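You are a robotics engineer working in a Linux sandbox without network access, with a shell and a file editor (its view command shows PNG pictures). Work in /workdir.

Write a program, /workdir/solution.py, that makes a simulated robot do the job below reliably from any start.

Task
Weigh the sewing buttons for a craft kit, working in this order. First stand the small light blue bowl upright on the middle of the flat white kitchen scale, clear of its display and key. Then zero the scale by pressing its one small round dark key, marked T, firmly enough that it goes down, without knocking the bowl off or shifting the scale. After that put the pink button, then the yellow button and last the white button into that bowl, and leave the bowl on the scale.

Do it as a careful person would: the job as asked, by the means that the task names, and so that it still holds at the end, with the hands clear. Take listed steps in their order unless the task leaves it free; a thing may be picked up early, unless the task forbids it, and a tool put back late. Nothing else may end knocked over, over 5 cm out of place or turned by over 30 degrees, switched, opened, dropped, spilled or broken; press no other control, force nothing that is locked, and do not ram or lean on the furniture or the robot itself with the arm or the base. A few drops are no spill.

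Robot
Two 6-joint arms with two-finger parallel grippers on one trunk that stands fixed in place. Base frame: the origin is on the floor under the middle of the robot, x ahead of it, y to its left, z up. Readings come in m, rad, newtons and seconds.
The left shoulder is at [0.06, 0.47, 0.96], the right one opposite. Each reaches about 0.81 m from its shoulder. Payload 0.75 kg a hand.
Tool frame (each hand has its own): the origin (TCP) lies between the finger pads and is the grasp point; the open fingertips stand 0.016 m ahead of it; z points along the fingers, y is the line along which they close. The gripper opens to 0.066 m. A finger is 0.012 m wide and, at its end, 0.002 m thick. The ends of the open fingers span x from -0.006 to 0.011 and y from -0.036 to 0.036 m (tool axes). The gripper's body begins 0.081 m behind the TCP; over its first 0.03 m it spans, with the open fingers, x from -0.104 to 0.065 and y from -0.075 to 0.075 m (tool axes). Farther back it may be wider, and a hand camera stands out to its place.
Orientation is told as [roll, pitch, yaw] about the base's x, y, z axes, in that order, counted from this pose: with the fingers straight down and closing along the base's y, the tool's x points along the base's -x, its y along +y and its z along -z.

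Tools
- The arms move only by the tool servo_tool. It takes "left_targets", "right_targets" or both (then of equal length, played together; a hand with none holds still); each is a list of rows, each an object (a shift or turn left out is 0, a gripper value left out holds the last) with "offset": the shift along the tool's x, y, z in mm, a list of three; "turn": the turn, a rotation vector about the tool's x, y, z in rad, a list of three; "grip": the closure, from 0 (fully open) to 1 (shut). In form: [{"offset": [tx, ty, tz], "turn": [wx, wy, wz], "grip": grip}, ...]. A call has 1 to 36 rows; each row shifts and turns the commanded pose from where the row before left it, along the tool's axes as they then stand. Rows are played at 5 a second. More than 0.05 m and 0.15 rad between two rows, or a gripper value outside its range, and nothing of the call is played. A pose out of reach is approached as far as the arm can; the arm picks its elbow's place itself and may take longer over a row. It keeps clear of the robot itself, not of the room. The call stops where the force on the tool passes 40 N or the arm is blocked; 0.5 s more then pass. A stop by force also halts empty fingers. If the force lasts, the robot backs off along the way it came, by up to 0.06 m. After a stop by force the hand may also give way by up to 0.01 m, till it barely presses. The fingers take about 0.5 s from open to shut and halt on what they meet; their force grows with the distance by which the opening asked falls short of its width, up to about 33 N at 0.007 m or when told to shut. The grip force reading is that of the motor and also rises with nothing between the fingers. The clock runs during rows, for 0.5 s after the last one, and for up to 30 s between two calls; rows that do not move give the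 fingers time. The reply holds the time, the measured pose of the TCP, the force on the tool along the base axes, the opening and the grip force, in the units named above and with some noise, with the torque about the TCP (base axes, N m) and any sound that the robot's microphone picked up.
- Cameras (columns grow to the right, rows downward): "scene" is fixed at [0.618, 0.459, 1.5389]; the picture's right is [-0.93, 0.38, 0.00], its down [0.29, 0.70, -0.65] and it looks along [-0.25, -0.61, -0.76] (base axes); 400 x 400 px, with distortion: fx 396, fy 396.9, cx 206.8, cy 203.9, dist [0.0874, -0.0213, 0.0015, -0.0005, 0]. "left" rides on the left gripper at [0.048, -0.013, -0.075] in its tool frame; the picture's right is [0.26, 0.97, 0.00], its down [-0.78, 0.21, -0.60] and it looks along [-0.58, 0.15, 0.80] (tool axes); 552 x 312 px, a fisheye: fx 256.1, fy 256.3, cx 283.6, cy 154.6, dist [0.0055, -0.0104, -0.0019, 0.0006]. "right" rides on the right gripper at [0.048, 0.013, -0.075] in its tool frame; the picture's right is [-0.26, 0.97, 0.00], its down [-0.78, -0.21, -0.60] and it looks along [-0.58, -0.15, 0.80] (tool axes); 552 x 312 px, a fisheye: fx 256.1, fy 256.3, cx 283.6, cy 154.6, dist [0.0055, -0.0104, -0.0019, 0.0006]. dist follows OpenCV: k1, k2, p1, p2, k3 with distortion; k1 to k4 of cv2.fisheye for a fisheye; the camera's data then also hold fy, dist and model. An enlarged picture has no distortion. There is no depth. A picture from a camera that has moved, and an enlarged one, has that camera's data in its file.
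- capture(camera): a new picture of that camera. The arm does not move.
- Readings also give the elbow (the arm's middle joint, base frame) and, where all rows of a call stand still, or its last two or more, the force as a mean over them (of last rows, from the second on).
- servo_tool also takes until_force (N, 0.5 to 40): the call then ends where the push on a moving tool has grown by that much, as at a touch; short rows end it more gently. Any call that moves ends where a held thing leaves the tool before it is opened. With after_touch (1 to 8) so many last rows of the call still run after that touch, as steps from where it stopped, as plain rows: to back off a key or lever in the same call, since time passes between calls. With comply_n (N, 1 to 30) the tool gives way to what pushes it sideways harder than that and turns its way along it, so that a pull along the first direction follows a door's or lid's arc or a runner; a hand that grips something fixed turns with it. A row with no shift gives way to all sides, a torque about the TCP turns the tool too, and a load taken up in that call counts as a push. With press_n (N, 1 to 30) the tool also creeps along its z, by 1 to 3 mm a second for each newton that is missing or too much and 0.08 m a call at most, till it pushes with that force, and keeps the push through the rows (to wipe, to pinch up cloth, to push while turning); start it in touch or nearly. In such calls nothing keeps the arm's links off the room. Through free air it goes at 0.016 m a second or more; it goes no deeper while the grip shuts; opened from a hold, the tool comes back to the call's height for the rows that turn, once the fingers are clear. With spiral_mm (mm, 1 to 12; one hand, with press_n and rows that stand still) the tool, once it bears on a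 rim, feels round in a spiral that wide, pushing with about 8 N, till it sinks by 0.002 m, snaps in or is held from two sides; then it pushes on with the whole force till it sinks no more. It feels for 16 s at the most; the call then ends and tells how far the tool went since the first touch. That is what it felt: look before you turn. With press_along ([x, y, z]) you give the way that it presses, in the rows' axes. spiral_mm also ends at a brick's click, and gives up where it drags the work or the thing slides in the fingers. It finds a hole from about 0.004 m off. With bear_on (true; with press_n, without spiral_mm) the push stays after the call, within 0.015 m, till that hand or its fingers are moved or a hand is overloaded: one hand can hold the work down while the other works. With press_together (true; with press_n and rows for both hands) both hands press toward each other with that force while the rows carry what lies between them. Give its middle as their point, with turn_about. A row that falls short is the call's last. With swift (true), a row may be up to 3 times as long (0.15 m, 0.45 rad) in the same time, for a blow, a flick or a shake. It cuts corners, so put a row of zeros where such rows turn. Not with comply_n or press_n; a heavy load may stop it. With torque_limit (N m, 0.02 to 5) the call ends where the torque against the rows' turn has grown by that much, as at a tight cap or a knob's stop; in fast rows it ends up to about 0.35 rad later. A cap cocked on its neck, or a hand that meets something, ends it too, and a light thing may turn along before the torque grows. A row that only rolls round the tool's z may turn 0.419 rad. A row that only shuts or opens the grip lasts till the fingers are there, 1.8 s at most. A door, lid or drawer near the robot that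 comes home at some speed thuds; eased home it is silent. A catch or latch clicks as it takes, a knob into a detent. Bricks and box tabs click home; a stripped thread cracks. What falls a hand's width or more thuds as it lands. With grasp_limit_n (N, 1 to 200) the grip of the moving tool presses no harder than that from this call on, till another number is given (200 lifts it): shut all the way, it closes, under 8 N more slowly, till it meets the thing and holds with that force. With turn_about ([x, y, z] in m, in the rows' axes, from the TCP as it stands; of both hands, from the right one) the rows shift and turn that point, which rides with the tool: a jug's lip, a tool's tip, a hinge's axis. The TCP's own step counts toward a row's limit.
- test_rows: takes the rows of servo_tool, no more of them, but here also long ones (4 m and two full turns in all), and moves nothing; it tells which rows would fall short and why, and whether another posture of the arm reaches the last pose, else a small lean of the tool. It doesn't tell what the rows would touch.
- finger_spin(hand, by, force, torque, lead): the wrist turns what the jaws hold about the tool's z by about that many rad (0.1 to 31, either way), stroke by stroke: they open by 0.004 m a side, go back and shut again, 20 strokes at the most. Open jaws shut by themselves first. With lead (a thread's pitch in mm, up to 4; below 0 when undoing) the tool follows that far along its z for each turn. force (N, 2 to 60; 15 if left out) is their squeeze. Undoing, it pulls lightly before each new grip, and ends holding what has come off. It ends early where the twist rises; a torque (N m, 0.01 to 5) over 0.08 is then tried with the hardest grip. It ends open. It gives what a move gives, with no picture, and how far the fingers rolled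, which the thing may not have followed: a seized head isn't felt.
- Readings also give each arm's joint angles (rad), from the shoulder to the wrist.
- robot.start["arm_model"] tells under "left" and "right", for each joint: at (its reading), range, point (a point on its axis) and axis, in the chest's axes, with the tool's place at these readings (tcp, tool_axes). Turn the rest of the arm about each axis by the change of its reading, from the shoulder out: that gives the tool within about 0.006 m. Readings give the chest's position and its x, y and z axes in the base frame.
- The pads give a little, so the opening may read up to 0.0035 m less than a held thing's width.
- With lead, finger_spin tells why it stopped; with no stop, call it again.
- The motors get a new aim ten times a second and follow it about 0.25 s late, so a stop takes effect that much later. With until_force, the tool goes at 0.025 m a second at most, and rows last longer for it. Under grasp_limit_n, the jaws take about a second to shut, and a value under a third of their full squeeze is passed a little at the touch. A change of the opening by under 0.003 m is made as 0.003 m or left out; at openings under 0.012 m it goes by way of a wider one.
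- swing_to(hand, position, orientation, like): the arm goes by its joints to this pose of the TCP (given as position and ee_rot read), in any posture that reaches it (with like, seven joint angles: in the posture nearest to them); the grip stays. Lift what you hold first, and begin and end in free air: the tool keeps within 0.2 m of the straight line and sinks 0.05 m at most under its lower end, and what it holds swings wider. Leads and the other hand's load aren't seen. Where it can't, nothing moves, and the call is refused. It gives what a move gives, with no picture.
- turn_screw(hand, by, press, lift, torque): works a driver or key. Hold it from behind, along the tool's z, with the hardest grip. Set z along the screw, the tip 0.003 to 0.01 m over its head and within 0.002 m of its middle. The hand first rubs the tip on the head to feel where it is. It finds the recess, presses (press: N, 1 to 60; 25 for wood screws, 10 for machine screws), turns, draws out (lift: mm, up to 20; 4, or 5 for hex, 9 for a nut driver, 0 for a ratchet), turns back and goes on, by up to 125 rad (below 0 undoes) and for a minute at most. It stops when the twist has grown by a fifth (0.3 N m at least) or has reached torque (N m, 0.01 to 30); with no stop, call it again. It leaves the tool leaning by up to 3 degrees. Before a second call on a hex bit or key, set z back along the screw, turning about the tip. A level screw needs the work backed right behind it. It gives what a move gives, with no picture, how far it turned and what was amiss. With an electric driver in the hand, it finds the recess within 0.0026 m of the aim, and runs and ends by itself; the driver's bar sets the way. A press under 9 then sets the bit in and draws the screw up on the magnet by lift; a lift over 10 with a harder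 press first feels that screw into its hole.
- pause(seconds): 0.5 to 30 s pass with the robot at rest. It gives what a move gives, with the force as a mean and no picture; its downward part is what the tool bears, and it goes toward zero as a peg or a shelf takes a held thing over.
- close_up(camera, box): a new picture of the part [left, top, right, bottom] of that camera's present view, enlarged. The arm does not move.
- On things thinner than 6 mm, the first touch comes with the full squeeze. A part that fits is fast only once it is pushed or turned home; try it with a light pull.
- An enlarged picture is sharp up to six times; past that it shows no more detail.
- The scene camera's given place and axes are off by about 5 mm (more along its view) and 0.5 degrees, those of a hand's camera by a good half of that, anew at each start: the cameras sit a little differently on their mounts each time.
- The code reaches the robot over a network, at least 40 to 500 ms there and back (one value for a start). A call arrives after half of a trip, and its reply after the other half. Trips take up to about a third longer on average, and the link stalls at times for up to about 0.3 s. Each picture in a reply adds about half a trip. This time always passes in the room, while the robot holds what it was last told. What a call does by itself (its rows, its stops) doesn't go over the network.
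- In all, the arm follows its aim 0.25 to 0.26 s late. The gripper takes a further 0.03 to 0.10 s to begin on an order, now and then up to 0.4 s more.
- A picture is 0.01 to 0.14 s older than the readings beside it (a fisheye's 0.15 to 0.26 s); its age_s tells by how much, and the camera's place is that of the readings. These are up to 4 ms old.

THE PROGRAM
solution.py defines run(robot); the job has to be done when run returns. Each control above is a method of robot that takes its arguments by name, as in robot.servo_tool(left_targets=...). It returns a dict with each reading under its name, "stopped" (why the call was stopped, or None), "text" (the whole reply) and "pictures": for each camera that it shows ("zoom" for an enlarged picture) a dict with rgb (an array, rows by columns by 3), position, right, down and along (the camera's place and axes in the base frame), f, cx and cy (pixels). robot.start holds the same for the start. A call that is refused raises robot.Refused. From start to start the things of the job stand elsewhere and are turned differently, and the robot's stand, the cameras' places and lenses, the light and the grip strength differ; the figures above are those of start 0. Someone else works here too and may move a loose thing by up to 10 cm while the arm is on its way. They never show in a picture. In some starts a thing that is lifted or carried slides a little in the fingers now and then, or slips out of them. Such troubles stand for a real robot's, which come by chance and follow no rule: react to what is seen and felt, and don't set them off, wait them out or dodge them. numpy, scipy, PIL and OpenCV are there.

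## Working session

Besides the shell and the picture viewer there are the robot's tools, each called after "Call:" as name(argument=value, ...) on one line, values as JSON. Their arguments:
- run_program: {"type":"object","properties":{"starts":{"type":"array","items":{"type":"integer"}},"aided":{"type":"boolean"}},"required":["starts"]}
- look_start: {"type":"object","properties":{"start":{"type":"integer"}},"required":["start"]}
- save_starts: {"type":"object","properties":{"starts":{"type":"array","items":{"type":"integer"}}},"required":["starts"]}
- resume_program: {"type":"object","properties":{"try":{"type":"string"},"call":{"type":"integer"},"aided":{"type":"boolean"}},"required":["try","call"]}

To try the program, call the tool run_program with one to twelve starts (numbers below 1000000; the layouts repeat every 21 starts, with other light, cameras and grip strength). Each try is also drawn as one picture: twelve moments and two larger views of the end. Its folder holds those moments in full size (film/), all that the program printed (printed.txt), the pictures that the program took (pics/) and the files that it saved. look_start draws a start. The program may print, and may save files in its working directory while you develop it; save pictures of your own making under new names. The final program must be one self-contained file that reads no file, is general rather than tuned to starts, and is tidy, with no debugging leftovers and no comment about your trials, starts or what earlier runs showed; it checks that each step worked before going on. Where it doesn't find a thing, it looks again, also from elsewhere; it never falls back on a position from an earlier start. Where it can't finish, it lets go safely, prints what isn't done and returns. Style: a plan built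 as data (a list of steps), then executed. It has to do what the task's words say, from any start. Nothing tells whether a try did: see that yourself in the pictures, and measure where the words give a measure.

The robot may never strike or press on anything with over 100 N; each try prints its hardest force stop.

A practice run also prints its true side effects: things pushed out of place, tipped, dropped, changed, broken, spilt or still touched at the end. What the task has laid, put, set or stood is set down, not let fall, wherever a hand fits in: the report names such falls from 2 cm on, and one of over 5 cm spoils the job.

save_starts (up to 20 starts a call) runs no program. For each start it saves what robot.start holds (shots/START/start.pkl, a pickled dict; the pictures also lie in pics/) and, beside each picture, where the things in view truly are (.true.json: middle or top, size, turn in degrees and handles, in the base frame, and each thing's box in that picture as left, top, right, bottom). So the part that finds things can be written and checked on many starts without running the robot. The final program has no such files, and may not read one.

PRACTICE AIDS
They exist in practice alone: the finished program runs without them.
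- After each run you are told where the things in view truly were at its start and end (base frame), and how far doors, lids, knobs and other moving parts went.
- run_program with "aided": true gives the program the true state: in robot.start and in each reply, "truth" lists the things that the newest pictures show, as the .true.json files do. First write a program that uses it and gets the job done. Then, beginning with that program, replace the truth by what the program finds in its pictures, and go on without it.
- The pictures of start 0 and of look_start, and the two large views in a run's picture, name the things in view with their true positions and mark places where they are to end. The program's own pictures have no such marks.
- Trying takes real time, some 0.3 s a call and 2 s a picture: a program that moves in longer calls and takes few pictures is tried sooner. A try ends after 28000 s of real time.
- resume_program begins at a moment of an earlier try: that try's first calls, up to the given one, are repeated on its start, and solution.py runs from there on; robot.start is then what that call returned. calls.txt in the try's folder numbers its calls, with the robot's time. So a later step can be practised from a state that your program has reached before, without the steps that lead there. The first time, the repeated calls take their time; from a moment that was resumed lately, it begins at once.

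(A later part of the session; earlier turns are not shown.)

```bash
cd /workdir && wc -l src/*.py && cat dev/build.sh && cat src/10_head.py src/30_hand.py
```

```text
   95 src/10_head.py
  222 src/20_vision.py
  268 src/30_hand.py
   50 src/40_match.py
  330 src/50_job.py
  965 total
#!/bin/bash
cd /workdir; cat src/[1-9]*.py > dev/core.py
if [ "$1" = final ]; then cp dev/core.py solution.py; else cat dev/core.py dev/devwrap.py > solution.py; fi
python3 -m py_compile solution.py && wc -l dev/core.py
"""Weigh sewing buttons: stand the bowl on the scale, zero it, put three buttons into the bowl.

The scene camera tells roughly where things are.  Each hand's camera is matched to the scale and
to its own fingertips, and then guides that hand from close by.  Heights are finished by touch.
All lengths are in metres, all places in the base frame.
"""
from collections import namedtuple
from contextlib import suppress
from copy import copy
from itertools import product

import cv2
import numpy as np
from scipy.ndimage import gaussian_filter1d
from scipy.optimize import least_squares
from scipy.spatial.transform import Rotation

# ---------------------------------------------------------------- the things

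TABLE = 0.76
UP = np.array([0.0, 0.0, 1.0])

# On the scale, the first axis runs from its middle away from the display, the second to the left.
SCALE_HALF = np.array([0.110, 0.085])
SCALE_CORNER = 0.020
SCALE_TOP = TABLE + 0.018
PAN_AT = (0.018, 0.0)
KEY_AT = (-0.086, -0.055)
DISPLAY_AT = (-0.087, 0.0)
DISPLAY_HALF = (0.012, 0.030)

# A round thing: radius and height of its visible outline, the share of that outline which has to fit a circle,
# and its ranges of hue, saturation, value and blueness.
Round = namedtuple("Round", "name radius height roundness hue saturation value blueness", defaults=[(-1, 1)])
BOWL = Round("bowl", 0.0545, 0.045, 0.5, (160, 230), (0.05, 0.6), (0.35, 2))
KEY = Round("key", 0.009, 0.002, 0.7, (0, 360), (0, 1), (0, 0.55))
PINK = Round("pink button", 0.0123, 0.0025, 0.8, (310, 360), (0.13, 0.7), (0.25, 2))
YELLOW = Round("yellow button", 0.0123, 0.0025, 0.8, (35, 70), (0.25, 1), (0.25, 2))
WHITE = Round("white button", 0.0123, 0.0025, 0.8, (0, 360), (0, 0.16), (0.4, 2), (-1, 0.05))
BOWL_PROFILE = [(BOWL.radius, BOWL.height), (0.049, 0.024), (0.033, 0.008)]      # outer radius, height
BOWL_FLOOR = 0.008
BOWL_WALL_LEAN = np.radians(15)

# ---------------------------------------------------------------- the robot

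WORK_MIDDLE = np.array([0.52, 0.0, TABLE])
WORK_RADIUS = 0.42
# Where to look again, from that middle: with the scene camera enlarged, and with the hands' cameras.
ENLARGEMENTS = [(x, y, 0) for x in (-0.12, 0.14) for y in (0.0, 0.24, -0.24)]
LOOKOUTS = [(x, y, 0) for y in (0.08, 0.26, -0.08, -0.26) for x in (-0.15, 0.0, 0.15)]
FULL_OPENING = 0.066
TIP = np.array([0.0035, 0.0, 0.016])          # middle of the fingertips, tool frame
TIP_HALF_WIDTH = 0.0055
FINGERS_DOWN = np.diag([-1.0, 1.0, -1.0])
# What a finger hides from the hand's camera, with a margin: tool frame, y from the finger's inner face.
FINGER_SHADOW = np.array([(0.011, -0.002, 0.018), (-0.005, -0.002, 0.018), (-0.026, 0.0, -0.04), (-0.04, 0.0, -0.085),
                          (-0.04, 0.06, -0.085), (0.02, 0.06, -0.06), (0.021, 0.045, -0.028)])


class Setback(Exception):
    """A step has not worked and may be tried again."""


def turn(vector):
    return Rotation.from_rotvec(vector).as_matrix()


def turn_vector(matrix):
    return Rotation.from_matrix(matrix).as_rotvec()


def level(angle):
    """The level unit vector with this heading."""
    return np.stack([np.cos(angle), np.sin(angle), np.zeros_like(angle, dtype=float)], axis=-1)


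def heading(vector):
    return np.arctan2(vector[1], vector[0])


def apart(a, b):
    """The level distance between places."""
    return np.linalg.norm((np.asarray(a) - b)[..., :2], axis=-1)


def at_height(place, z):
    return np.array([place[0], place[1], z])


def grid(first, second, step):
    """Coordinates of a centred grid with these half sizes, as rows by columns by 1."""
    spans = [np.arange(-round(half / step), round(half / step) + 1) * step for half in (first, second)]
    return [part[..., None] for part in np.meshgrid(*spans)]


# ---------------------------------------------------------------- moving

def attitude(yaw, lean=0.0, toward=None):
    """Tool axes with the camera facing yaw and the fingers leaning out of the vertical toward a heading."""
    toward = yaw if toward is None else toward
    return turn(lean * level(toward - np.pi / 2)) @ turn(yaw * UP) @ FINGERS_DOWN


def finger_edges(pose, opening):
    """Places along the outer faces of both fingers."""
    back = np.linspace(0, 0.07, 15)
    x, y = TIP_HALF_WIDTH + 0.32 * back, opening / 2 + np.minimum(0.002 + 0.45 * back, 0.028)
    edges = [np.column_stack([i * x, j * y, -back]) for i in (-1, 0, 1) for j in (-1, 1)]
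    return pose[0] + np.vstack(edges) @ pose[1].T


def between(start, end, stride, swing):
    """Even poses from after start up to end, at most stride and swing apart."""
    rotation = turn_vector(start[1].T @ end[1])
    count = int(max(np.linalg.norm(end[0] - start[0]) / stride, np.linalg.norm(rotation) / swing)) + 1
    return [(start[0] + part * (end[0] - start[0]), start[1] @ turn(part * rotation))
            for part in np.arange(1, count + 1) / count]


class Chain:
    """An arm's kinematics, from the robot's own model of it."""

    def __init__(self, start, side):
        model = start["arm_model"][side]
        chest, chest_axes = np.array(start["chest position"]), np.array(start["chest axes"])
        self.moving = np.linalg.norm(model["axis"], axis=1) > 0.5
        self.angles = np.array(model["at"])[self.moving]
        self.points = chest + np.array(model["point"])[self.moving] @ chest_axes
        self.axes = np.array(model["axis"])[self.moving] @ chest_axes
        self.tcp = chest + np.array(model["tcp"]) @ chest_axes
        self.tool = Rotation.from_matrix((np.array(model["tool_axes"]) @ chest_axes).T).as_matrix()
        self.shoulder, elbow, _, wrist, _ = self.points[1:]
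        self.stretch = np.linalg.norm(elbow - self.shoulder) + np.linalg.norm(wrist - elbow)
        self.wrist = self.tool.T @ (wrist - self.tcp)

    def forward(self, angles):
        """The tool's pose at these joint angles, and the Jacobian."""
        rotation, offset, points, axes = np.eye(3), np.zeros(3), [], []
        for point, axis, change in zip(self.points, self.axes, angles - self.angles):
            points.append(rotation @ point + offset)
            axes.append(rotation @ axis)
            rotation = rotation @ turn(axis * change)
            offset = points[-1] - rotation @ point
        place = rotation @ self.tcp + offset
        return (place, rotation @ self.tool), np.hstack([np.cross(axes, place - points), axes]).T

    def inverse(self, pose, angles):
        """The joint angles for a pose, near the given ones."""
        for _ in range(20):
            (place, axes), jacobian = self.forward(angles)
            error = np.append(pose[0] - place, turn_vector(pose[1] @ axes.T))
            if np.abs(error).max() < 2e-5:
                break
            change = jacobian.T @ np.linalg.solve(jacobian @ jacobian.T + 1e-4 * np.eye(6), error)
            angles = angles + np.clip(change, -0.2, 0.2)
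        return angles


class Hand:
    """One arm.  Its poses are (fingertip place, tool axes), corrected by what its camera has shown."""

    # Friction makes each joint trail its command; these are first guesses (rad) for either way of turning.
    LAG_BACK = np.array([-0.003, -0.030, -0.005, -0.006, -0.009, -0.005])
    LAG_FORTH = np.array([0.003, 0.007, 0.008, 0.006, 0.002, 0.005])
    TRAVEL_HEIGHT = SCALE_TOP + 0.09

    def __init__(self, robot, side):
        self.robot, self.side = robot, side
        self.sign = 1 if side == "left" else -1
        self.chain = Chain(robot.start, side)
        self.reading = robot.start
        self.command = self.read_pose()
        self.lag_back, self.lag_forth = self.LAG_BACK.copy(), self.LAG_FORTH.copy()
        self.sight = np.array([-0.38, 0.12 * self.sign, 0.92])      # from the camera past the fingertips
        self.parked = self.clasping = self.clicked = False
        self.forget_match()

    def forget_match(self):
        self.twist = np.eye(3)          # true tool axes within the read ones
        self.shift = np.zeros(3)        # true TCP less the read one
        self.mount = np.zeros(3)        # true camera place less the told one, tool frame
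        self.gains = np.ones(3)         # white balance

    def read(self, name):
        return np.array(self.reading[f"{self.side}_{name}"])

    def read_pose(self):
        return self.read("position"), Rotation.from_euler("xyz", self.read("ee_rot")).as_matrix() @ FINGERS_DOWN

    def pose(self):
        place, axes = self.read_pose()
        return place + self.shift + axes @ self.twist @ TIP, axes @ self.twist

    def as_read(self, pose):
        return pose[0] - pose[1] @ TIP - self.shift, pose[1] @ self.twist.T

    def outward(self, place):
        """The heading from the shoulder to a place."""
        return heading(place - self.chain.shoulder)

    def reaches(self, pose):
        """Whether the elbow stays bent at a pose.  Nearly straight it is poor, so that is kept for far places."""
        place, axes = self.as_read(pose)
        share = np.interp(np.arccos(min(-axes[2, 2], 1)), np.radians([30, 55]), [0.955, 0.98])
        return np.linalg.norm(place + axes @ self.chain.wrist - self.chain.shoulder) < share * self.chain.stretch

    def least_lean(self, poses_at, start=0.0):
        """The least lean of the fingers, from start on, at which all of poses_at(lean) are in reach."""
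        for lean in np.arange(start, np.radians(60), np.radians(1)):
            if all(self.reaches(pose) for pose in poses_at(lean)):
                return lean
        raise Setback(f"out of the {self.side} hand's reach")

    def joints(self):
        """The joint angles, and how far the command is ahead of them."""
        angles = self.chain.inverse(self.read_pose(), self.read("joint angles")[self.chain.moving])
        return angles, self.chain.inverse(self.command, angles) - angles

    def send(self, commands, opening=None, **options):
        """Play commanded TCP poses, then rest so that readings and pictures are steady."""
        grip = {} if opening is None else {"grip": float(np.clip(1 - opening / FULL_OPENING, 0, 1))}
        rows = []
        for command in commands:
            for place, axes in between(self.command, command, 0.045, 0.14):
                rows.append({"offset": (1000 * self.command[1].T @ (place - self.command[0])).tolist(),
                             "turn": turn_vector(self.command[1].T @ axes).tolist(), **grip})
                self.command = place, axes
        rows += [{"offset": [0, 0, 0], **grip}] * 2
        self.parked = False
        for part in np.array_split(rows, len(rows) // 36 + 1):
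            try:
                self.reading = self.robot.servo_tool(**{f"{self.side}_targets": list(part)}, **options)
                self.clicked |= "click" in str(self.reading.get("heard"))
                trouble = self.reading["stopped"]
            except self.robot.Refused as refusal:
                trouble = refusal
            if trouble:
                self.command = self.read_pose()
                raise Setback(f"the {self.side} arm was stopped: {trouble}")

    def move(self, *poses, opening=None, stride=0.025):
        """Go straight through the poses, leading each joint by its lag, and learn that lag anew."""
        angles, lag = self.joints()
        last, commands = self.read_pose(), []
        for pose in map(self.as_read, poses):
            for part in between(last, pose, stride, 0.11):
                angles, before = self.chain.inverse(part, angles), angles
                lag = np.clip(lag + 8 * (angles - before), self.lag_back, self.lag_forth)
                commands.append(self.chain.forward(angles + lag)[0])
            last = pose
        self.send(commands, opening)
        seen = np.clip(self.joints()[1], 2 * self.LAG_BACK - 0.02, 2 * self.LAG_FORTH + 0.02)
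        self.lag_back, self.lag_forth = (np.where((lag <= self.lag_back) | (seen < self.lag_back), seen, self.lag_back),
                                         np.where((lag >= self.lag_forth) | (seen > self.lag_forth), seen, self.lag_forth))

    def settle(self, pose, level_error=0.0015, height_error=0.008):
        """Go to a pose, and correct until the tips are that close to its place."""
        for _ in range(4):
            tip = self.pose()[0]
            if apart(tip, pose[0]) < level_error and abs(tip[2] - pose[0][2]) < height_error:
                break
            self.move(pose)

    def drawn_back(self, pose):
        """The pose drawn back along the fingers to a height at which they clear everything."""
        tip, axes = pose
        return tip + axes[:, 2] * max(self.TRAVEL_HEIGHT - tip[2], 0) / axes[2, 2], axes

    def travel(self, pose, opening=None):
        """Go to a pose, over the top of everything unless it is close by."""
        here = self.pose()
        if apart(here[0], pose[0]) < 0.02 and np.linalg.norm(turn_vector(here[1].T @ pose[1])) < 0.3:
            self.move(pose, opening=opening)
            return
        if here[0][2] < self.TRAVEL_HEIGHT - 0.01:
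            self.move(self.drawn_back(here))
        self.move(self.drawn_back(pose), pose, opening=opening)

    def park(self):
        if not self.parked:
            self.travel((self.chain.shoulder + [0.3, 0.05 * self.sign, 0.02], attitude(0.17 * self.sign)))
            self.parked = True

    def grip(self, opening, **options):
        self.send([self.command], opening, **options)

    def clasp(self, force):
        self.grip(0.0, grasp_limit_n=force)
        self.clasping = True

    def holds(self):
        return self.clasping and self.read("width") > 0.0015

    def carry(self, *poses):
        if self.holds():
            self.move(*poses)
        if not self.holds():
            raise Setback(f"the {self.side} hand is empty")

    def release(self, clearance):
        """Open each finger by so much."""
        self.clasping = False
        self.grip(self.read("width") + 2 * clearance)

    def push(self):
        """How hard the hand is pushed upward, friction included."""
        return float(self.read("mean force")[2])

    def lower(self, floor, force, step=0.002):
        """Go on down in short steps until the push has grown by force (True) or the tips are at floor (False).

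        Friction takes up the first steps and shows in the push, so that counts from the last step that moved.
        """
        height, sliding = self.pose()[0][2], max(self.push(), 0) + 6
        for _ in range(int((height - floor + 0.04) / step)):
            if height < floor + step / 2:
                break
            self.send([(self.command[0] - step * UP, self.command[1])])
            before, height = height, self.pose()[0][2]
            if before - height > 0.75 * step:
                sliding = self.push()
            elif self.push() > sliding + force:
                return True
        return False

    def rise(self, height):
        """Go straight up until the tips are at this height."""
        tip, axes = self.pose()
        self.move((at_height(tip, max(height, tip[2])), axes))

    def sighting(self, place, beyond):
        """A pose that has a place in sight between the fingers, this far beyond their tips."""
        def poses_at(lean):
            axes = attitude(self.outward(place), lean)
            return [(place - beyond * axes @ self.sight, axes)]
        return poses_at(self.least_lean(poses_at))[0]

    def overlook(self, place):
        return self.drawn_back(self.sighting(place, 0.1))

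    def shoot(self):
        return self.robot.capture(camera=self.side)["pictures"][self.side], self.read_pose(), float(self.read("width"))

    def view(self, shot, with_fingers=False):
        """A shot of this hand's camera as a view from where that camera truly was."""
        picture, (place, axes), opening = shot
        view = View(picture, self.gains)
        view.origin, view.axes = self.camera(view.origin, view.axes, place, axes)
        for side in () if with_fingers else (1, -1):
            outline = (FINGER_SHADOW + [0, opening / 2, 0]) * [1, side, 1]
            view = view.without(place + self.shift + outline @ (axes @ self.twist).T)
        return view

    def camera(self, told_origin, told_axes, place, axes):
        """The camera's true place and axes, from the told ones and the tool's read pose."""
        true_axes = axes @ self.twist
        return (place + self.shift + true_axes @ (axes.T @ (told_origin - place) + self.mount),
                true_axes @ axes.T @ told_axes)

    def look(self):
        return self.view(self.shoot())
```

```bash
cd /workdir && cat src/50_job.py
```

```text
# ---------------------------------------------------------------- the job

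class Job:
    """What is known of the table, and the steps of the plan."""

    PINCH_OPENING = 0.038

    def __init__(self, robot):
        self.robot = robot
        self.hands = {side: Hand(robot, side) for side in ("left", "right")}
        self.scene = None       # the scene camera's newest view
        self.scale = None
        self.bowl = None        # the middle of its foot, once it stands on the scale
        self.taken = set()      # the buttons that a hand has picked up

    # ------------------------------------------------------------ finding

    def park(self, but=None):
        for hand in self.hands.values():
            if hand is not but:
                hand.park()

    def hand_for(self, place):
        """The hand nearer to a place, with the other one out of its way."""
        hand = min(self.hands.values(), key=lambda each: apart(each.chain.shoulder, place))
        self.park(but=hand)
        return hand

    def survey(self):
        """With the arms out of the way, look through the scene camera, and follow the scale if it has moved."""
        self.park()
        picture = self.robot.capture(camera="scene")["pictures"]["scene"]
        scale = find_scale(View(picture))
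        if scale and (self.scale is None or apart(scale.point(KEY_AT), self.scale.point(KEY_AT)) > 0.015):
            self.scale = scale
        self.scene = View(picture, self.scale.white_gains(View(picture)) if self.scale else 1.0)

    def enlarged(self, middle, half):
        """The scene camera's view of a level square, enlarged."""
        self.park()
        corners = self.scene.pixels(middle + half * np.array([(x, y, 0) for x in (-1, 1) for y in (-1, 1)]))
        box = np.clip([corners.min(0), corners.max(0)], 0, self.scene.rgb.shape[1::-1]).astype(int)
        if np.ptp(box, axis=0).min() < 40:
            return self.scene
        return View(self.robot.close_up(camera="scene", box=box.ravel().tolist())["pictures"]["zoom"], self.scene.gains)

    def views(self):
        """One view of the table after another, first the scene camera's, then the hands' from above."""
        yield self.scene
        for offset in ENLARGEMENTS:
            yield self.enlarged(WORK_MIDDLE + offset, 0.17)
        for offset in LOOKOUTS:
            hand = self.hand_for(WORK_MIDDLE + offset)
            hand.travel(hand.sighting(WORK_MIDDLE + offset, 0.22), opening=FULL_OPENING)
            yield hand.look()

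    def ground(self, place):
        return at_height(place, SCALE_TOP if self.scale.outside(place) < 0 else TABLE)

    def spot(self, view, thing, near, reach):
        """Where a view shows a thing on the table or on the scale, within reach of a place, or None."""
        if thing is not BOWL and self.bowl is not None:
            for radius, height in BOWL_PROFILE:
                view = view.without(self.bowl + height * UP + radius * level(np.linspace(0, 2 * np.pi, 24)))
        for height in sorted((TABLE, SCALE_TOP), key=lambda z: abs(z - near[2])):
            found = find_round(view, thing, at_height(near, height), reach)
            if found is not None and self.ground(found)[2] == height:
                return found
        return None

    def home_in(self, hand, thing, place, pose_for, opening=FULL_OPENING):
        """Look at a thing from pose_for(its place) until it shows where it was expected.  Gives place and view."""
        for _ in range(4):
            hand.travel(pose_for(place), opening)
            view = hand.look()
            seen = self.spot(view, thing, place, 0.13)
            if seen is None:
                raise Setback(f"the {thing.name} is not where it was")
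            if apart(seen, place) < 0.015:
                return seen, view
            place = seen
        raise Setback(f"the {thing.name} does not stay in place")

    def search(self, thing):
        """Bring the nearer hand over a thing.  Gives that hand, the thing's place and the hand's view of it."""
        for view in self.views():
            place = self.spot(view, thing, WORK_MIDDLE, WORK_RADIUS)
            if place is not None:
                hand = self.hand_for(place)
                with suppress(Setback):
                    return hand, *self.home_in(hand, thing, place, lambda each: hand.overlook(each + thing.height * UP))
        raise Setback(f"the {thing.name} is not to be seen")

    def look_into_bowl(self, hand, near):
        """Find the bowl's place anew, and return the view of it."""
        self.bowl = None
        place, view = self.home_in(hand, BOWL, near, lambda foot: hand.overlook(foot + BOWL.height / 2 * UP))
        self.bowl = self.ground(place)
        return view

    def off_pan(self, place):
        return np.inf if place is None else apart(place, self.scale.point(PAN_AT))

    # ------------------------------------------------------------ getting ready

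    def find_the_scale(self):
        self.scale = self.scale or next(filter(None, map(find_scale, self.views())), None)
        if self.scale is None:
            raise Setback("the scale is not to be seen")

    def match_camera(self, side):
        hand, scale = self.hands[side], self.scale
        hand.forget_match()
        hand.travel(hand.sighting(scale.middle, 0.28), opening=FULL_OPENING)
        shots = [hand.shoot()]
        view = hand.view(shots[0])
        hand.gains = scale.white_gains(view)
        fit_to_scale(hand, shots, scale, rough_scale(view))
        hand.travel(hand.sighting(scale.point(PAN_AT), 0.1), opening=0.034)
        shots.append(hand.shoot())
        fit_to_fingertips(hand, shots[1])
        fit_to_scale(hand, shots, scale)
        self.survey()
        if self.scale is not scale:
            raise Setback("the scale has been moved")

    # ------------------------------------------------------------ the bowl

    def stand_bowl(self):
        pan = self.scale.point(PAN_AT)
        hand, place, _ = self.search(BOWL)
        if self.off_pan(place) > 0.015:
            self.carry_bowl(hand, place, pan)
        self.look_into_bowl(hand, pan)
        if self.off_pan(self.bowl) > 0.015:
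            raise Setback("the bowl does not stand on the middle of the scale")

    def carry_bowl(self, hand, place, goal):
        """Take the bowl by the near part of its wall, and set it down by touch."""
        def astride(foot, above=0.0):
            """The fingers on either side of the wall of a bowl that stands at foot, or higher by so much."""
            toward = hand.outward(foot)
            rim = foot + BOWL.height * UP - (BOWL.radius - 0.002) * level(toward)

            def poses_at(lean):
                axes = attitude(toward - hand.sign * np.pi / 2, lean, toward)
                return [(rim + 0.018 * axes[:, 2] + above * UP, axes)]
            return poses_at(hand.least_lean(poses_at, BOWL_WALL_LEAN))[0]

        def before(foot):
            tip, axes = astride(foot)
            return tip - 0.05 * axes[:, 2], axes

        place, _ = self.home_in(hand, BOWL, place, before)
        hand.grip(0.04)
        hand.settle(astride(place), 0.003, 0.004)
        hand.clasp(40)
        hand.carry(astride(at_height(place, goal[2]), 0.028), astride(goal, 0.028))
        hand.carry(astride(goal, 0.014))
        hand.lower(astride(goal, -0.012)[0][2], 2.0)
        hand.release(0.012)
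        hand.move(hand.drawn_back(hand.pose()))

    def keep_bowl_on_scale(self):
        """Stand the bowl on the scale again if it has left its place."""
        pan = self.scale.point(PAN_AT)
        if self.off_pan(self.spot(self.enlarged(pan, 0.15), BOWL, pan, 0.05)) > 0.025 or self.off_pan(self.bowl) > 0.025:
            self.stand_bowl()
            self.survey()

    # ------------------------------------------------------------ the key

    def shows_zero(self, hand):
        """Whether the display has a single figure, where the bowl's weight has more.  None if it cannot be read."""
        display = self.scale.point(DISPLAY_AT)
        hand.travel(hand.sighting(display, 0.08), opening=FULL_OPENING)
        width = self.scale.print_width(hand.look())
        if width is None:
            width = self.scale.print_width(self.enlarged(display, 0.08))
        return None if width is None else width < 0.036

    def zero_scale(self):
        self.keep_bowl_on_scale()
        key = self.scale.point(KEY_AT)
        hand = self.hand_for(key)
        for force in (7, 12):
            key, _ = self.home_in(hand, KEY, key, lambda place: hand.sighting(place, 0.035))
            axes = hand.sighting(key, 0.0)[1]
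            hand.grip(0.0, grasp_limit_n=10)
            hand.settle((key + 0.018 * UP, axes))
            hand.move((key + 0.011 * UP, axes))
            hand.clicked = False
            hand.lower(key[2] - 0.015, force)
            hand.rise(key[2] + 0.05)
            zero = self.shows_zero(hand)
            if hand.clicked if zero is None else zero:
                return
        raise Setback("the display does not show zero")

    # ------------------------------------------------------------ the buttons

    def pinch_axes(self, hand, view, place):
        """The tool axes at which the fingers find the most bare ground and room around a button."""
        places, colours = view.from_above(place, 0.035, 0.001)
        around = (apart(places, place) > 0.016) & np.isfinite(colours).all(2)
        taken = around & (np.linalg.norm(colours - np.median(colours[around], 0), axis=2) > 0.25)
        options = []
        for swing, lean in product(np.radians(np.arange(-90, 91, 10)), np.radians(np.arange(0, 33, 4))):
            yaw = hand.outward(place) + swing
            axes = attitude(yaw, lean)
            if not hand.reaches((place, axes)):
                continue
            along, across = (np.abs((places - place) @ level(yaw + part)) for part in (0, np.pi / 2))
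            covered = taken[(along < TIP_HALF_WIDTH + 0.004) & (across < self.PINCH_OPENING / 2 + 0.007)].mean()
            edges = np.vstack([finger_edges((tip, axes), self.PINCH_OPENING)
                               for tip in (place + 0.005 * UP, place - 0.035 * axes @ hand.sight)])
            room = min(np.min(self.scale.outside(edges[edges[:, 2] < SCALE_TOP]), initial=0.01),
                       np.min(apart(edges[edges[:, 2] < SCALE_TOP + BOWL.height + 0.005], self.bowl)) - BOWL.radius)
            options.append((10 * covered - 200 * room + 2 * lean + 0.2 * abs(swing), axes))
        if not options:
            raise Setback(f"out of the {hand.side} hand's reach")
        return min(options, key=lambda option: option[0])[1]

    def pick_up(self, hand, button, place, view):
        """Set the open fingertips down on either side of a button, and take it by its edge."""
        axes = self.pinch_axes(hand, view, place)
        aim, _ = self.home_in(hand, button, place, lambda each: (each - 0.035 * axes @ hand.sight, axes), self.PINCH_OPENING)
        if apart(aim, place) > 0.02:
            raise Setback(f"the {button.name} has been moved")
        for _ in range(3):
            hand.settle((aim + 0.014 * UP, axes))
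            hand.move((aim + 0.008 * UP, axes))
            hand.lower(aim[2] - 0.015, 2.5)
            tip = hand.pose()[0]
            seen = find_round(hand.look(), button._replace(roundness=0.6), tip, 0.02)
            if seen is None:
                raise Setback(f"the {button.name} is not between the fingers")
            if np.all(np.abs(axes.T @ (seen - tip)) < [0.003, 0.005, 0.004]):
                break
            aim = at_height(aim + 0.8 * (seen - tip), seen[2])
            hand.rise(aim[2] + 0.016)
        hand.clasp(15)

    def lay_in_bowl(self, hand):
        """Carry what the hand holds low to the bowl and over its rim, and let go just above its floor."""
        toward = hand.outward(self.bowl)

        def way_in(lean):
            stations = ((-0.075, BOWL.height + 0.018), (-0.04, BOWL.height + 0.018),
                        (0.008 + 0.018 * np.tan(lean), BOWL_FLOOR + 0.018))
            return [(self.bowl + along * level(toward) + up * UP, attitude(toward, lean)) for along, up in stations]

        outside, over, inside = way_in(hand.least_lean(way_in))
        hand.carry(*[(at_height(tip, np.interp(apart(tip, self.bowl), (0.09, 0.14), (over[0][2], SCALE_TOP + 0.02))), axes)
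                     for tip, axes in [hand.pose(), *between(hand.pose(), outside, 0.024, 0.1)]])
        hand.settle(outside, 0.008, 0.005)
        hand.carry(over, inside)
        hand.lower(inside[0][2] - 0.006, 4.0)
        hand.release(0.0025)
        hand.rise(over[0][2])

    def shows_in_bowl(self, hand, button):
        view = self.look_into_bowl(hand, self.bowl)
        keep('inbowl', len(LOG)-1, view.origin, view.axes, view.gains, self.bowl, button.name)
        return find_round(view, button._replace(roundness=0.45), self.bowl + 1.5 * BOWL_FLOOR * UP, 0.035) is not None

    def put_in_bowl(self, button):
        self.keep_bowl_on_scale()
        if button in self.taken and self.shows_in_bowl(self.hand_for(self.bowl), button):
            return
        hand, place, view = self.search(button)
        self.pick_up(hand, button, place, view)
        self.taken.add(button)
        self.lay_in_bowl(hand)
        if not self.shows_in_bowl(hand, button):
            raise Setback(f"the {button.name} does not show in the bowl")

    def check_result(self):
        self.keep_bowl_on_scale()

    # ------------------------------------------------------------ after a setback

    def let_go(self):
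        """Set down what a hand still holds, and take the hands up."""
        for hand in self.hands.values():
            if hand.holds():
                hand.lower(TABLE - 0.01, 2.0)
            if hand.clasping:
                hand.release(0.004)
            if not hand.parked:
                hand.rise(Hand.TRAVEL_HEIGHT)


# Each step: what it is for, its action and that action's arguments.
PLAN = [
    ("find the scale", Job.find_the_scale),
    ("match the left hand's camera", Job.match_camera, "left"),
    ("match the right hand's camera", Job.match_camera, "right"),
    ("stand the bowl on the scale", Job.stand_bowl),
    ("zero the scale", Job.zero_scale),
    ("put the pink button into the bowl", Job.put_in_bowl, PINK),
    ("put the yellow button into the bowl", Job.put_in_bowl, YELLOW),
    ("put the white button into the bowl", Job.put_in_bowl, WHITE),
    ("leave the bowl on the scale", Job.check_result),
]
ATTEMPTS = 8


def carry_out(job, title, action, *arguments):
    """Try a step until it has worked (True) or the attempts are used up (False)."""
    for _ in range(ATTEMPTS):
        try:
            job.survey()
            action(job, *arguments)
            return True
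        except Setback as setback:
            print(f"{title}: {setback}")
            with suppress(Setback):
                job.let_go()
    return False


def run(robot):
    job = Job(robot)
    remaining = list(PLAN)
    while remaining and carry_out(job, *remaining[0]):
        del remaining[0]
    with suppress(Setback):
        job.park()
    print("not done: " + "; ".join(step[0] for step in remaining) if remaining else "done")
```

```bash
cd /workdir && cat src/20_vision.py src/40_match.py; ls dev; cat dev/devwrap.py 2>/dev/null
```

```text
# ---------------------------------------------------------------- seeing

class View:
    """A picture with its camera.  What it does not show reads as NaN."""

    def __init__(self, picture, gains=1.0):
        self.gains = gains
        self.rgb = (picture["rgb"] / 255 * gains).astype(np.float32)
        self.origin = np.array(picture["position"], float)
        self.axes = Rotation.from_matrix(
            np.column_stack([picture[axis] for axis in ("right", "down", "along")])).as_matrix()
        self.focal = np.array([picture["f"], picture.get("fy", picture["f"])])
        self.centre = np.array([picture["cx"], picture["cy"]])
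        self.dist = picture.get("dist", np.zeros(5))
        self.fisheye = picture.get("model") == "fisheye"
        if self.fisheye:
            rows, columns = np.indices(self.rgb.shape[:2])
            self.rgb[np.hypot(columns - self.centre[0], rows - self.centre[1]) > 1.03 * self.focal[0]] = np.nan

    def pixels(self, points):
        x, y, z = np.moveaxis((points - self.origin) @ self.axes, -1, 0)
        if self.fisheye:
            off = np.hypot(x, y) + 1e-9
            angle = np.arctan2(off, z)
            stretch = angle * np.polyval([*self.dist[::-1], 1], angle ** 2) / off
            return np.stack([x * stretch, y * stretch], -1) * self.focal + self.centre
        k1, k2, p1, p2, k3 = self.dist
        x, y = (np.clip(part / np.maximum(z, 1e-6), -2, 2) for part in (x, y))
        r2 = x * x + y * y
        stretch = np.polyval([k3, k2, k1, 1], np.minimum(r2, 1))
        return np.stack([x * stretch + 2 * p1 * x * y + p2 * (r2 + 2 * x * x),
                         y * stretch + 2 * p2 * x * y + p1 * (r2 + 2 * y * y)], -1) * self.focal + self.centre

    def colours(self, points):
        """The colours at an array (rows by columns by 3) of places."""
        return cv2.remap(self.rgb, self.pixels(points).astype(np.float32), None, cv2.INTER_LINEAR,
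                         borderMode=cv2.BORDER_CONSTANT, borderValue=(np.nan,) * 3)

    def from_above(self, middle, half, step):
        """The places of a level square around a middle, and their colours."""
        x, y = grid(half, half, step)
        places = middle + x * [1, 0, 0] + y * [0, 1, 0]
        return places, self.colours(places)

    def without(self, outline):
        """This view with what lies within a closed line of places marked as not shown."""
        line = np.concatenate(np.linspace(outline, np.roll(outline, -1, 0), 12, axis=1))
        mask = cv2.fillPoly(np.zeros(self.rgb.shape[:2], np.uint8), [self.pixels(line).astype(np.int32)], 1)
        view = copy(self)
        view.rgb = np.where(mask[..., None], np.float32(np.nan), self.rgb)
        return view

    def edges(self, points, normals, span):
        """The strongest edge within span of each point along its normal, where that stretch is shown."""
        steps = np.linspace(-span, span, 41)
        profiles = self.colours(points[:, None] + steps[:, None] * normals[:, None])
        shown = np.isfinite(profiles).all((1, 2))
        slope = np.linalg.norm(gaussian_filter1d(profiles[shown], 1.2, axis=1, order=1, mode="nearest"), axis=2)
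        near_peak = np.abs(steps - steps[slope.argmax(1)][:, None]) < 0.4 * span
        weight = np.maximum(slope - 0.6 * slope.max(1, keepdims=True), 1e-9) * near_peak
        return points[shown] + (weight @ steps / weight.sum(1))[:, None] * normals[shown]


def hsv(colours):
    return np.moveaxis(cv2.cvtColor(np.nan_to_num(colours), cv2.COLOR_RGB2HSV), -1, 0)


def tinted(colours, thing):
    """Which of the colours could be the thing's."""
    hue, saturation, value = hsv(colours)
    blueness = (colours[..., 2] - colours[..., 0]) / (value + 1e-6)
    tests = ((hue, thing.hue), (saturation, thing.saturation), (value, thing.value), (blueness, thing.blueness))
    return np.all([(part >= low) & (part <= high) for part, (low, high) in tests], axis=0)


def summed(image, kernel):
    return cv2.filter2D(image.astype(np.float32), -1, kernel / np.abs(kernel).sum(), borderType=cv2.BORDER_CONSTANT)


class Scale:
    """The place and heading of the scale's top."""

    def __init__(self, x, y, yaw):
        self.middle = np.array([x, y, SCALE_TOP])
        self.yaw = yaw
        self.axes = level(np.array([yaw, yaw + np.pi / 2]))

    def point(self, local):
        return self.middle + np.asarray(local) @ self.axes

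    def outside(self, points):
        """How far places lie outside the outline, seen from above."""
        beyond = np.abs((points - self.middle) @ self.axes.T) - (SCALE_HALF - SCALE_CORNER)
        return np.linalg.norm(np.maximum(beyond, 0), axis=-1) + np.minimum(beyond.max(-1), 0) - SCALE_CORNER

    def edges(self, view, span):
        """Where the view shows the outline, looking within span of where it should be."""
        points, normals = [], []
        for axis in (0, 1):
            along = np.linspace(-1, 1, 25)[:, None] * (SCALE_HALF[1 - axis] - SCALE_CORNER) * self.axes[1 - axis]
            for normal in (self.axes[axis], -self.axes[axis]):
                points.append(self.middle + SCALE_HALF[axis] * normal + along)
                normals.append(np.tile(normal, (len(along), 1)))
        return view.edges(np.vstack(points), np.vstack(normals), span)

    def print_width(self, view):
        """How wide the centred print on the display is, or None where part of it is hidden or lost in glare."""
        step = 0.0003
        along, across = grid(DISPLAY_HALF[0] - 0.004, DISPLAY_HALF[1] + 0.002, step)
        value = view.colours(self.point(DISPLAY_AT + np.concatenate([along, across], -1))).mean(2)
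        if np.isnan(value).any():
            return None
        ground = cv2.morphologyEx(value, cv2.MORPH_CLOSE, np.ones((round(0.008 / step), 1)))
        inked = across.ravel()[::value.shape[1]][(value < 0.75 * ground).sum(1) > 3]
        if not len(inked) or np.ptp(inked) < 0.02 or abs(inked[0] + inked[-1]) / 2 > 0.006:
            return None
        return np.ptp(inked)

    def white_gains(self, view):
        """The factors for red, green and blue that make the top come out white in this view."""
        colours = view.colours(self.point(np.concatenate(grid(*(SCALE_HALF - 0.01), 0.005), -1))).reshape(-1, 3)
        colours = colours[np.nan_to_num(colours).min(1) > 0.5]
        if len(colours) < 50:
            return np.ones(3)
        white = np.median(colours[colours.max(1) <= np.percentile(colours.max(1), 50)], 0)
        return white.mean() / white


def rough_scale(view):
    """The white oblong of the scale's size in this view, either way round, or None."""
    step = 0.005
    places, colours = view.from_above(at_height(WORK_MIDDLE, SCALE_TOP), WORK_RADIUS, step)
    _, saturation, value = hsv(colours)
    white = (saturation < 0.25) & (value > 0.65)
    x, y = grid(0.16, 0.16, step)
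    best, found = 0.4, None
    for yaw in np.radians(np.arange(0, 180, 4)):
        outside = Scale(0, 0, yaw).outside(x * [1, 0, 0] + y * [0, 1, 0])
        score = summed(white, (outside < 0) & (outside > -0.03)) - summed(white, (outside > 0) & (outside < 0.015))
        if score.max() > best:
            best, found = score.max(), Scale(*places.reshape(-1, 3)[score.argmax(), :2], yaw)
    return found


def find_scale(view):
    """The scale as this view shows it, with its key at the right corner, or None."""
    rough = rough_scale(view)
    if rough is None:
        return None
    pose = [*rough.middle[:2], rough.yaw]
    for span in (0.015, 0.006):
        edges = Scale(*pose).edges(view, span)
        if len(edges) < 60:
            return None
        fit = least_squares(lambda p: Scale(*p).outside(edges), pose, loss="cauchy", f_scale=span / 5)
        pose = fit.x
    if np.sum(np.abs(fit.fun) < 0.003) < 60:
        return None
    circles = np.array([0.6, 1.7])[:, None, None] * KEY.radius * level(np.linspace(0, 2 * np.pi, 16))
    for scale in (Scale(*pose), Scale(*pose + [0, 0, np.pi])):
        key, around = hsv(view.colours(scale.point(KEY_AT) + circles))[2]
        if 0 < key.mean() < 0.85 * np.percentile(around, 20):
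            return scale
    return None


def round_candidates(view, thing, near, reach):
    """Rough middles and radii of circles with the thing's size and colour, the best first."""
    step = min(thing.radius / 12, 0.002)
    places, colours = view.from_above(near, reach + 1.3 * thing.radius, step)
    colours = cv2.GaussianBlur(colours, (3, 3), 0)
    dx, dy = (cv2.Sobel(colours, -1, *order, scale=1 / 8) for order in ((1, 0), (0, 1)))
    shown = np.isfinite(dx + dy).all(2)
    dx, dy = np.nan_to_num(dx), np.nan_to_num(dy)
    power = (dx * dx + dy * dy).sum(2)
    weight = shown / np.maximum(power, 0.03 ** 2)
    cos2, sin2 = weight * (dx * dx - dy * dy).sum(2), weight * 2 * (dx * dy).sum(2)
    matching = shown & tinted(colours, thing)

    x, y = (part[..., 0] for part in grid(1.3 * thing.radius, 1.3 * thing.radius, step))
    radius, angle = np.hypot(x, y), np.arctan2(y, x)
    face = radius < 0.85 * thing.radius
    share = summed(matching, face) / np.maximum(summed(shown, face), 0.15)
    sizes = thing.radius * np.linspace(0.9, 1.1, 5)
    scores = []
    for size in sizes:
        ring = np.exp(-((radius - size) / step) ** 2)
        aligned = summed(cos2, ring * np.cos(2 * angle)) + summed(sin2, ring * np.sin(2 * angle))
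        scores.append(aligned * 2 / np.pi / np.maximum(summed(shown, ring), 0.5))
    score = np.max(scores, 0) * np.minimum(share / 0.7, 1) * (share > 0.4) * (apart(places, near) < reach)
    for _ in range(3):
        peak = np.unravel_index(score.argmax(), score.shape)
        if score[peak] < 0.35:
            return
        yield places[peak], sizes[np.argmax([each[peak] for each in scores])]
        score[apart(places, places[peak]) < thing.radius] = 0


def find_round(view, thing, near, reach, doubt=0.003):
    """The middle of a round thing's foot, within reach of a place, or None.

    The outline's apparent size corrects the height of that place, which is off by about doubt.
    """
    normals = level(np.linspace(0, 2 * np.pi, 72, endpoint=False))
    for middle, radius in round_candidates(view, thing, near + thing.height * UP, reach):
        grain = max(np.linalg.norm(middle - view.origin) / view.focal[0], 0.03 * thing.radius)
        for span in (3 * grain, 2 * grain):
            edges = view.edges(middle + radius * normals, normals, span)
            fit = least_squares(lambda p: np.append(apart(edges[:, :2], p[:2]) - p[2], 0), [*middle[:2], radius],
                                loss="cauchy", f_scale=grain / 2)
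            middle, radius = np.array([*fit.x[:2], middle[2]]), fit.x[2]
        agreeing = np.sum(np.abs(fit.fun) < grain)
        face = view.colours(middle + radius * np.linspace(0.3, 0.8, 4)[:, None, None] * normals)
        if (agreeing < max(22, thing.roundness * len(edges)) or abs(radius / thing.radius - 1) > 0.16
                or tinted(face, thing).sum() < 0.55 * np.isfinite(face[..., 0]).sum()):
            continue
        size_doubt = (view.origin[2] - middle[2]) * 0.4 * grain / thing.radius * len(normals) / agreeing
        trust = doubt ** 2 / (doubt ** 2 + size_doubt ** 2)
        return middle + trust * (thing.radius / radius - 1) * (middle - view.origin) - thing.height * UP
    return None


# ---------------------------------------------------------------- matching a hand's camera

def fit_to_scale(hand, shots, scale, first_guess=None):
    """Set the hand's twist and shift so that its shots show the scale's outline where the scale is."""
    told = [View(shot[0]) for shot in shots]

    def misfit(values):
        hand.twist, hand.shift = turn(values[:3]), values[3:]
        parts = [values[:3] / 0.07, values[3:] / 0.02]
        for shot, view, rays in zip(shots, told, edge_rays):
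            origin, axes = hand.camera(view.origin, view.axes, *shot[1])
            rays = rays @ axes.T
            parts.append(scale.outside(origin + rays * (SCALE_TOP - origin[2]) / rays[:, 2:]) / 0.001)
        return np.concatenate(parts)

    guess = first_guess or scale
    for span in (0.025, 0.012, 0.005, 0.004):
        edge_rays = [(guess.edges(view, span) - view.origin) @ view.axes for view in map(hand.view, shots)]
        start = np.append(turn_vector(hand.twist), hand.shift)
        fit = least_squares(misfit, start, loss="cauchy", f_scale=span / 0.005, x_scale=[0.05] * 3 + [0.01] * 3)
        agreeing = np.sum(np.abs(misfit(fit.x)[6:]) < 2)
        guess = scale
    if agreeing < 40 * len(shots) or np.linalg.norm(hand.shift) > 0.06 or np.linalg.norm(fit.x[:3]) > 0.25:
        hand.forget_match()
        raise Setback(f"the {hand.side} camera does not show the scale as expected")


def fit_to_fingertips(hand, shot):
    """Set where the camera sits on the hand, from a shot of the dark fingertips before the white scale."""
    _, (place, axes), opening = shot
    view = hand.view(shot, with_fingers=True)
    tcp, axes = place + hand.shift, axes @ hand.twist
    camera = axes.T @ (view.origin - tcp)
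    x, y = grid(0.014, 0.014, 0.0002)
    rays = []
    for side in (1, -1):
        window = TIP + [TIP_HALF_WIDTH, side * opening / 2, 0] + x * [1, 0, 0] + y * [0, 1, 0]
        value = hsv(view.colours(tcp + window @ axes.T))[2]
        count, labels, stats, _ = cv2.connectedComponentsWithStats((value < 0.6 * value.max()).astype(np.uint8))
        if count < 2 or not 0.08 < stats[1:, cv2.CC_STAT_AREA].max() / value.size < 0.7:
            raise Setback(f"the {hand.side} fingertips do not show against the scale")
        finger = window[labels == 1 + stats[1:, cv2.CC_STAT_AREA].argmax()]
        rays.append(finger[np.argmax(finger @ [1, -0.6 * side, 0])] - camera)
    corners = np.array(rays) * opening / (rays[0][1] - rays[1][1])
    change = TIP + [TIP_HALF_WIDTH, 0, 0] - corners.mean(0) - camera
    if np.linalg.norm(hand.mount + change) > 0.015:
        raise Setback(f"the {hand.side} fingertips are not where they should show")
    hand.mount = hand.mount + change


base.py
build.sh
colors.py
core.py
devwrap.py
disp.py
finds.py
fitcam.py
geo.py
held.py
inb.py
kin.py
lag.py
lag2.py
m.png
m1.png
m_a.png
m_b.png
mont.py
montage.py
rows.py
shape.py
sum.py
t_round.py
t_scene.py
t_white.py
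tab.py
tips.py
tr.py


import pickle, traceback
LOG=[]; KEEP=[]; NOTES=[]
def note(*a):
    NOTES.append(' '.join(str(np.round(x,1)) if isinstance(x,(np.ndarray,float)) else str(x) for x in a))
def keep(*a): KEEP.append(a)
class Proxy:
    def __init__(s,robot): s.r=robot; s.start=robot.start; s.Refused=robot.Refused; LOG.append(('start',{},robot.start))
    def __getattr__(s,n):
        f=getattr(s.r,n)
        def g(**k):
            r=f(**k); LOG.append((n,k,r)); return r
        return g
_move=Hand.move
def _logged_move(self,*poses,**k):
    _move(self,*poses,**k); p,R=self.pose(); g=poses[-1]
    note(f'  [{len(LOG)-1}] mv',self.side[0],g[0]*1000,'err',(p-g[0])*1000,np.degrees(turn_vector(R@g[1].T)),'F',self.push(),'w',float(self.read('width'))*1000)
Hand.move=_logged_move
_lower=Hand.lower
def _logged_lower(self,*a,**k):
    n=len(LOG); f=self.push(); r=_lower(self,*a,**k)
    note(f'  [{len(LOG)-1}] lower',r,'tip',self.pose()[0]*1000,'F',f,' '.join(f"{x[2][self.side+'_mean force'][2]:.1f}@{x[2][self.side+'_position'][2]*1000:.1f}" for x in LOG[n:])); return r
Hand.lower=_logged_lower
_grip=Hand.grip
def _logged_grip(self,*a,**k):
    r=_grip(self,*a,**k); note(f'  [{len(LOG)-1}] grip',float(a[0])*1000.,'->',float(self.read('width'))*1000,'gf',float(self.read('gripper_force')),'F',self.push()); return r
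Hand.grip=_logged_grip
_find=find_round
def find_round(view,thing,near,reach,*a,**k):
    r=_find(view,thing,near,reach,*a,**k); note(f'  [{len(LOG)-1}] find',thing.name,'near',near*1000,reach*1000,'->',None if r is None else (r-near)*1000)
    keep('find',len(LOG)-1,view.origin,view.axes,thing.name,near,reach,r); return r
_pw=Scale.print_width
def _logged_pw(self,view):
    r=_pw(self,view); note(f'  [{len(LOG)-1}] print_width',None if r is None else r*1000); keep('display',len(LOG)-1,view.origin,view.axes,self.middle,self.yaw); return r
Scale.print_width=_logged_pw
_mc=Job.match_camera
def _logged_mc(self,side):
    _mc(self,side); h=self.hands[side]; note('calib',side,np.degrees(turn_vector(h.twist)),h.shift*1000,h.mount*1000); keep('scale',self.scale.middle,self.scale.yaw)
def _titled(title,f):
    def g(*a):
        note(f'== [{len(LOG)-1}]',title); return (_logged_mc if f is _mc else f)(*a)
    return g
PLAN=[(t,_titled(t,f),*a) for t,f,*a in PLAN]
_print=print
def print(*a): _print(*a); note('!!',f'[{len(LOG)-1}]',*a)
np.set_printoptions(suppress=True)
_run=run
def run(robot):
    try: _run(Proxy(robot))
    except Exception: traceback.print_exc(); NOTES.append(traceback.format_exc())
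    pickle.dump((LOG,KEEP),open('log.pkl','wb')); open('notes.txt','w').write('\n'.join(NOTES)+'\n')
```

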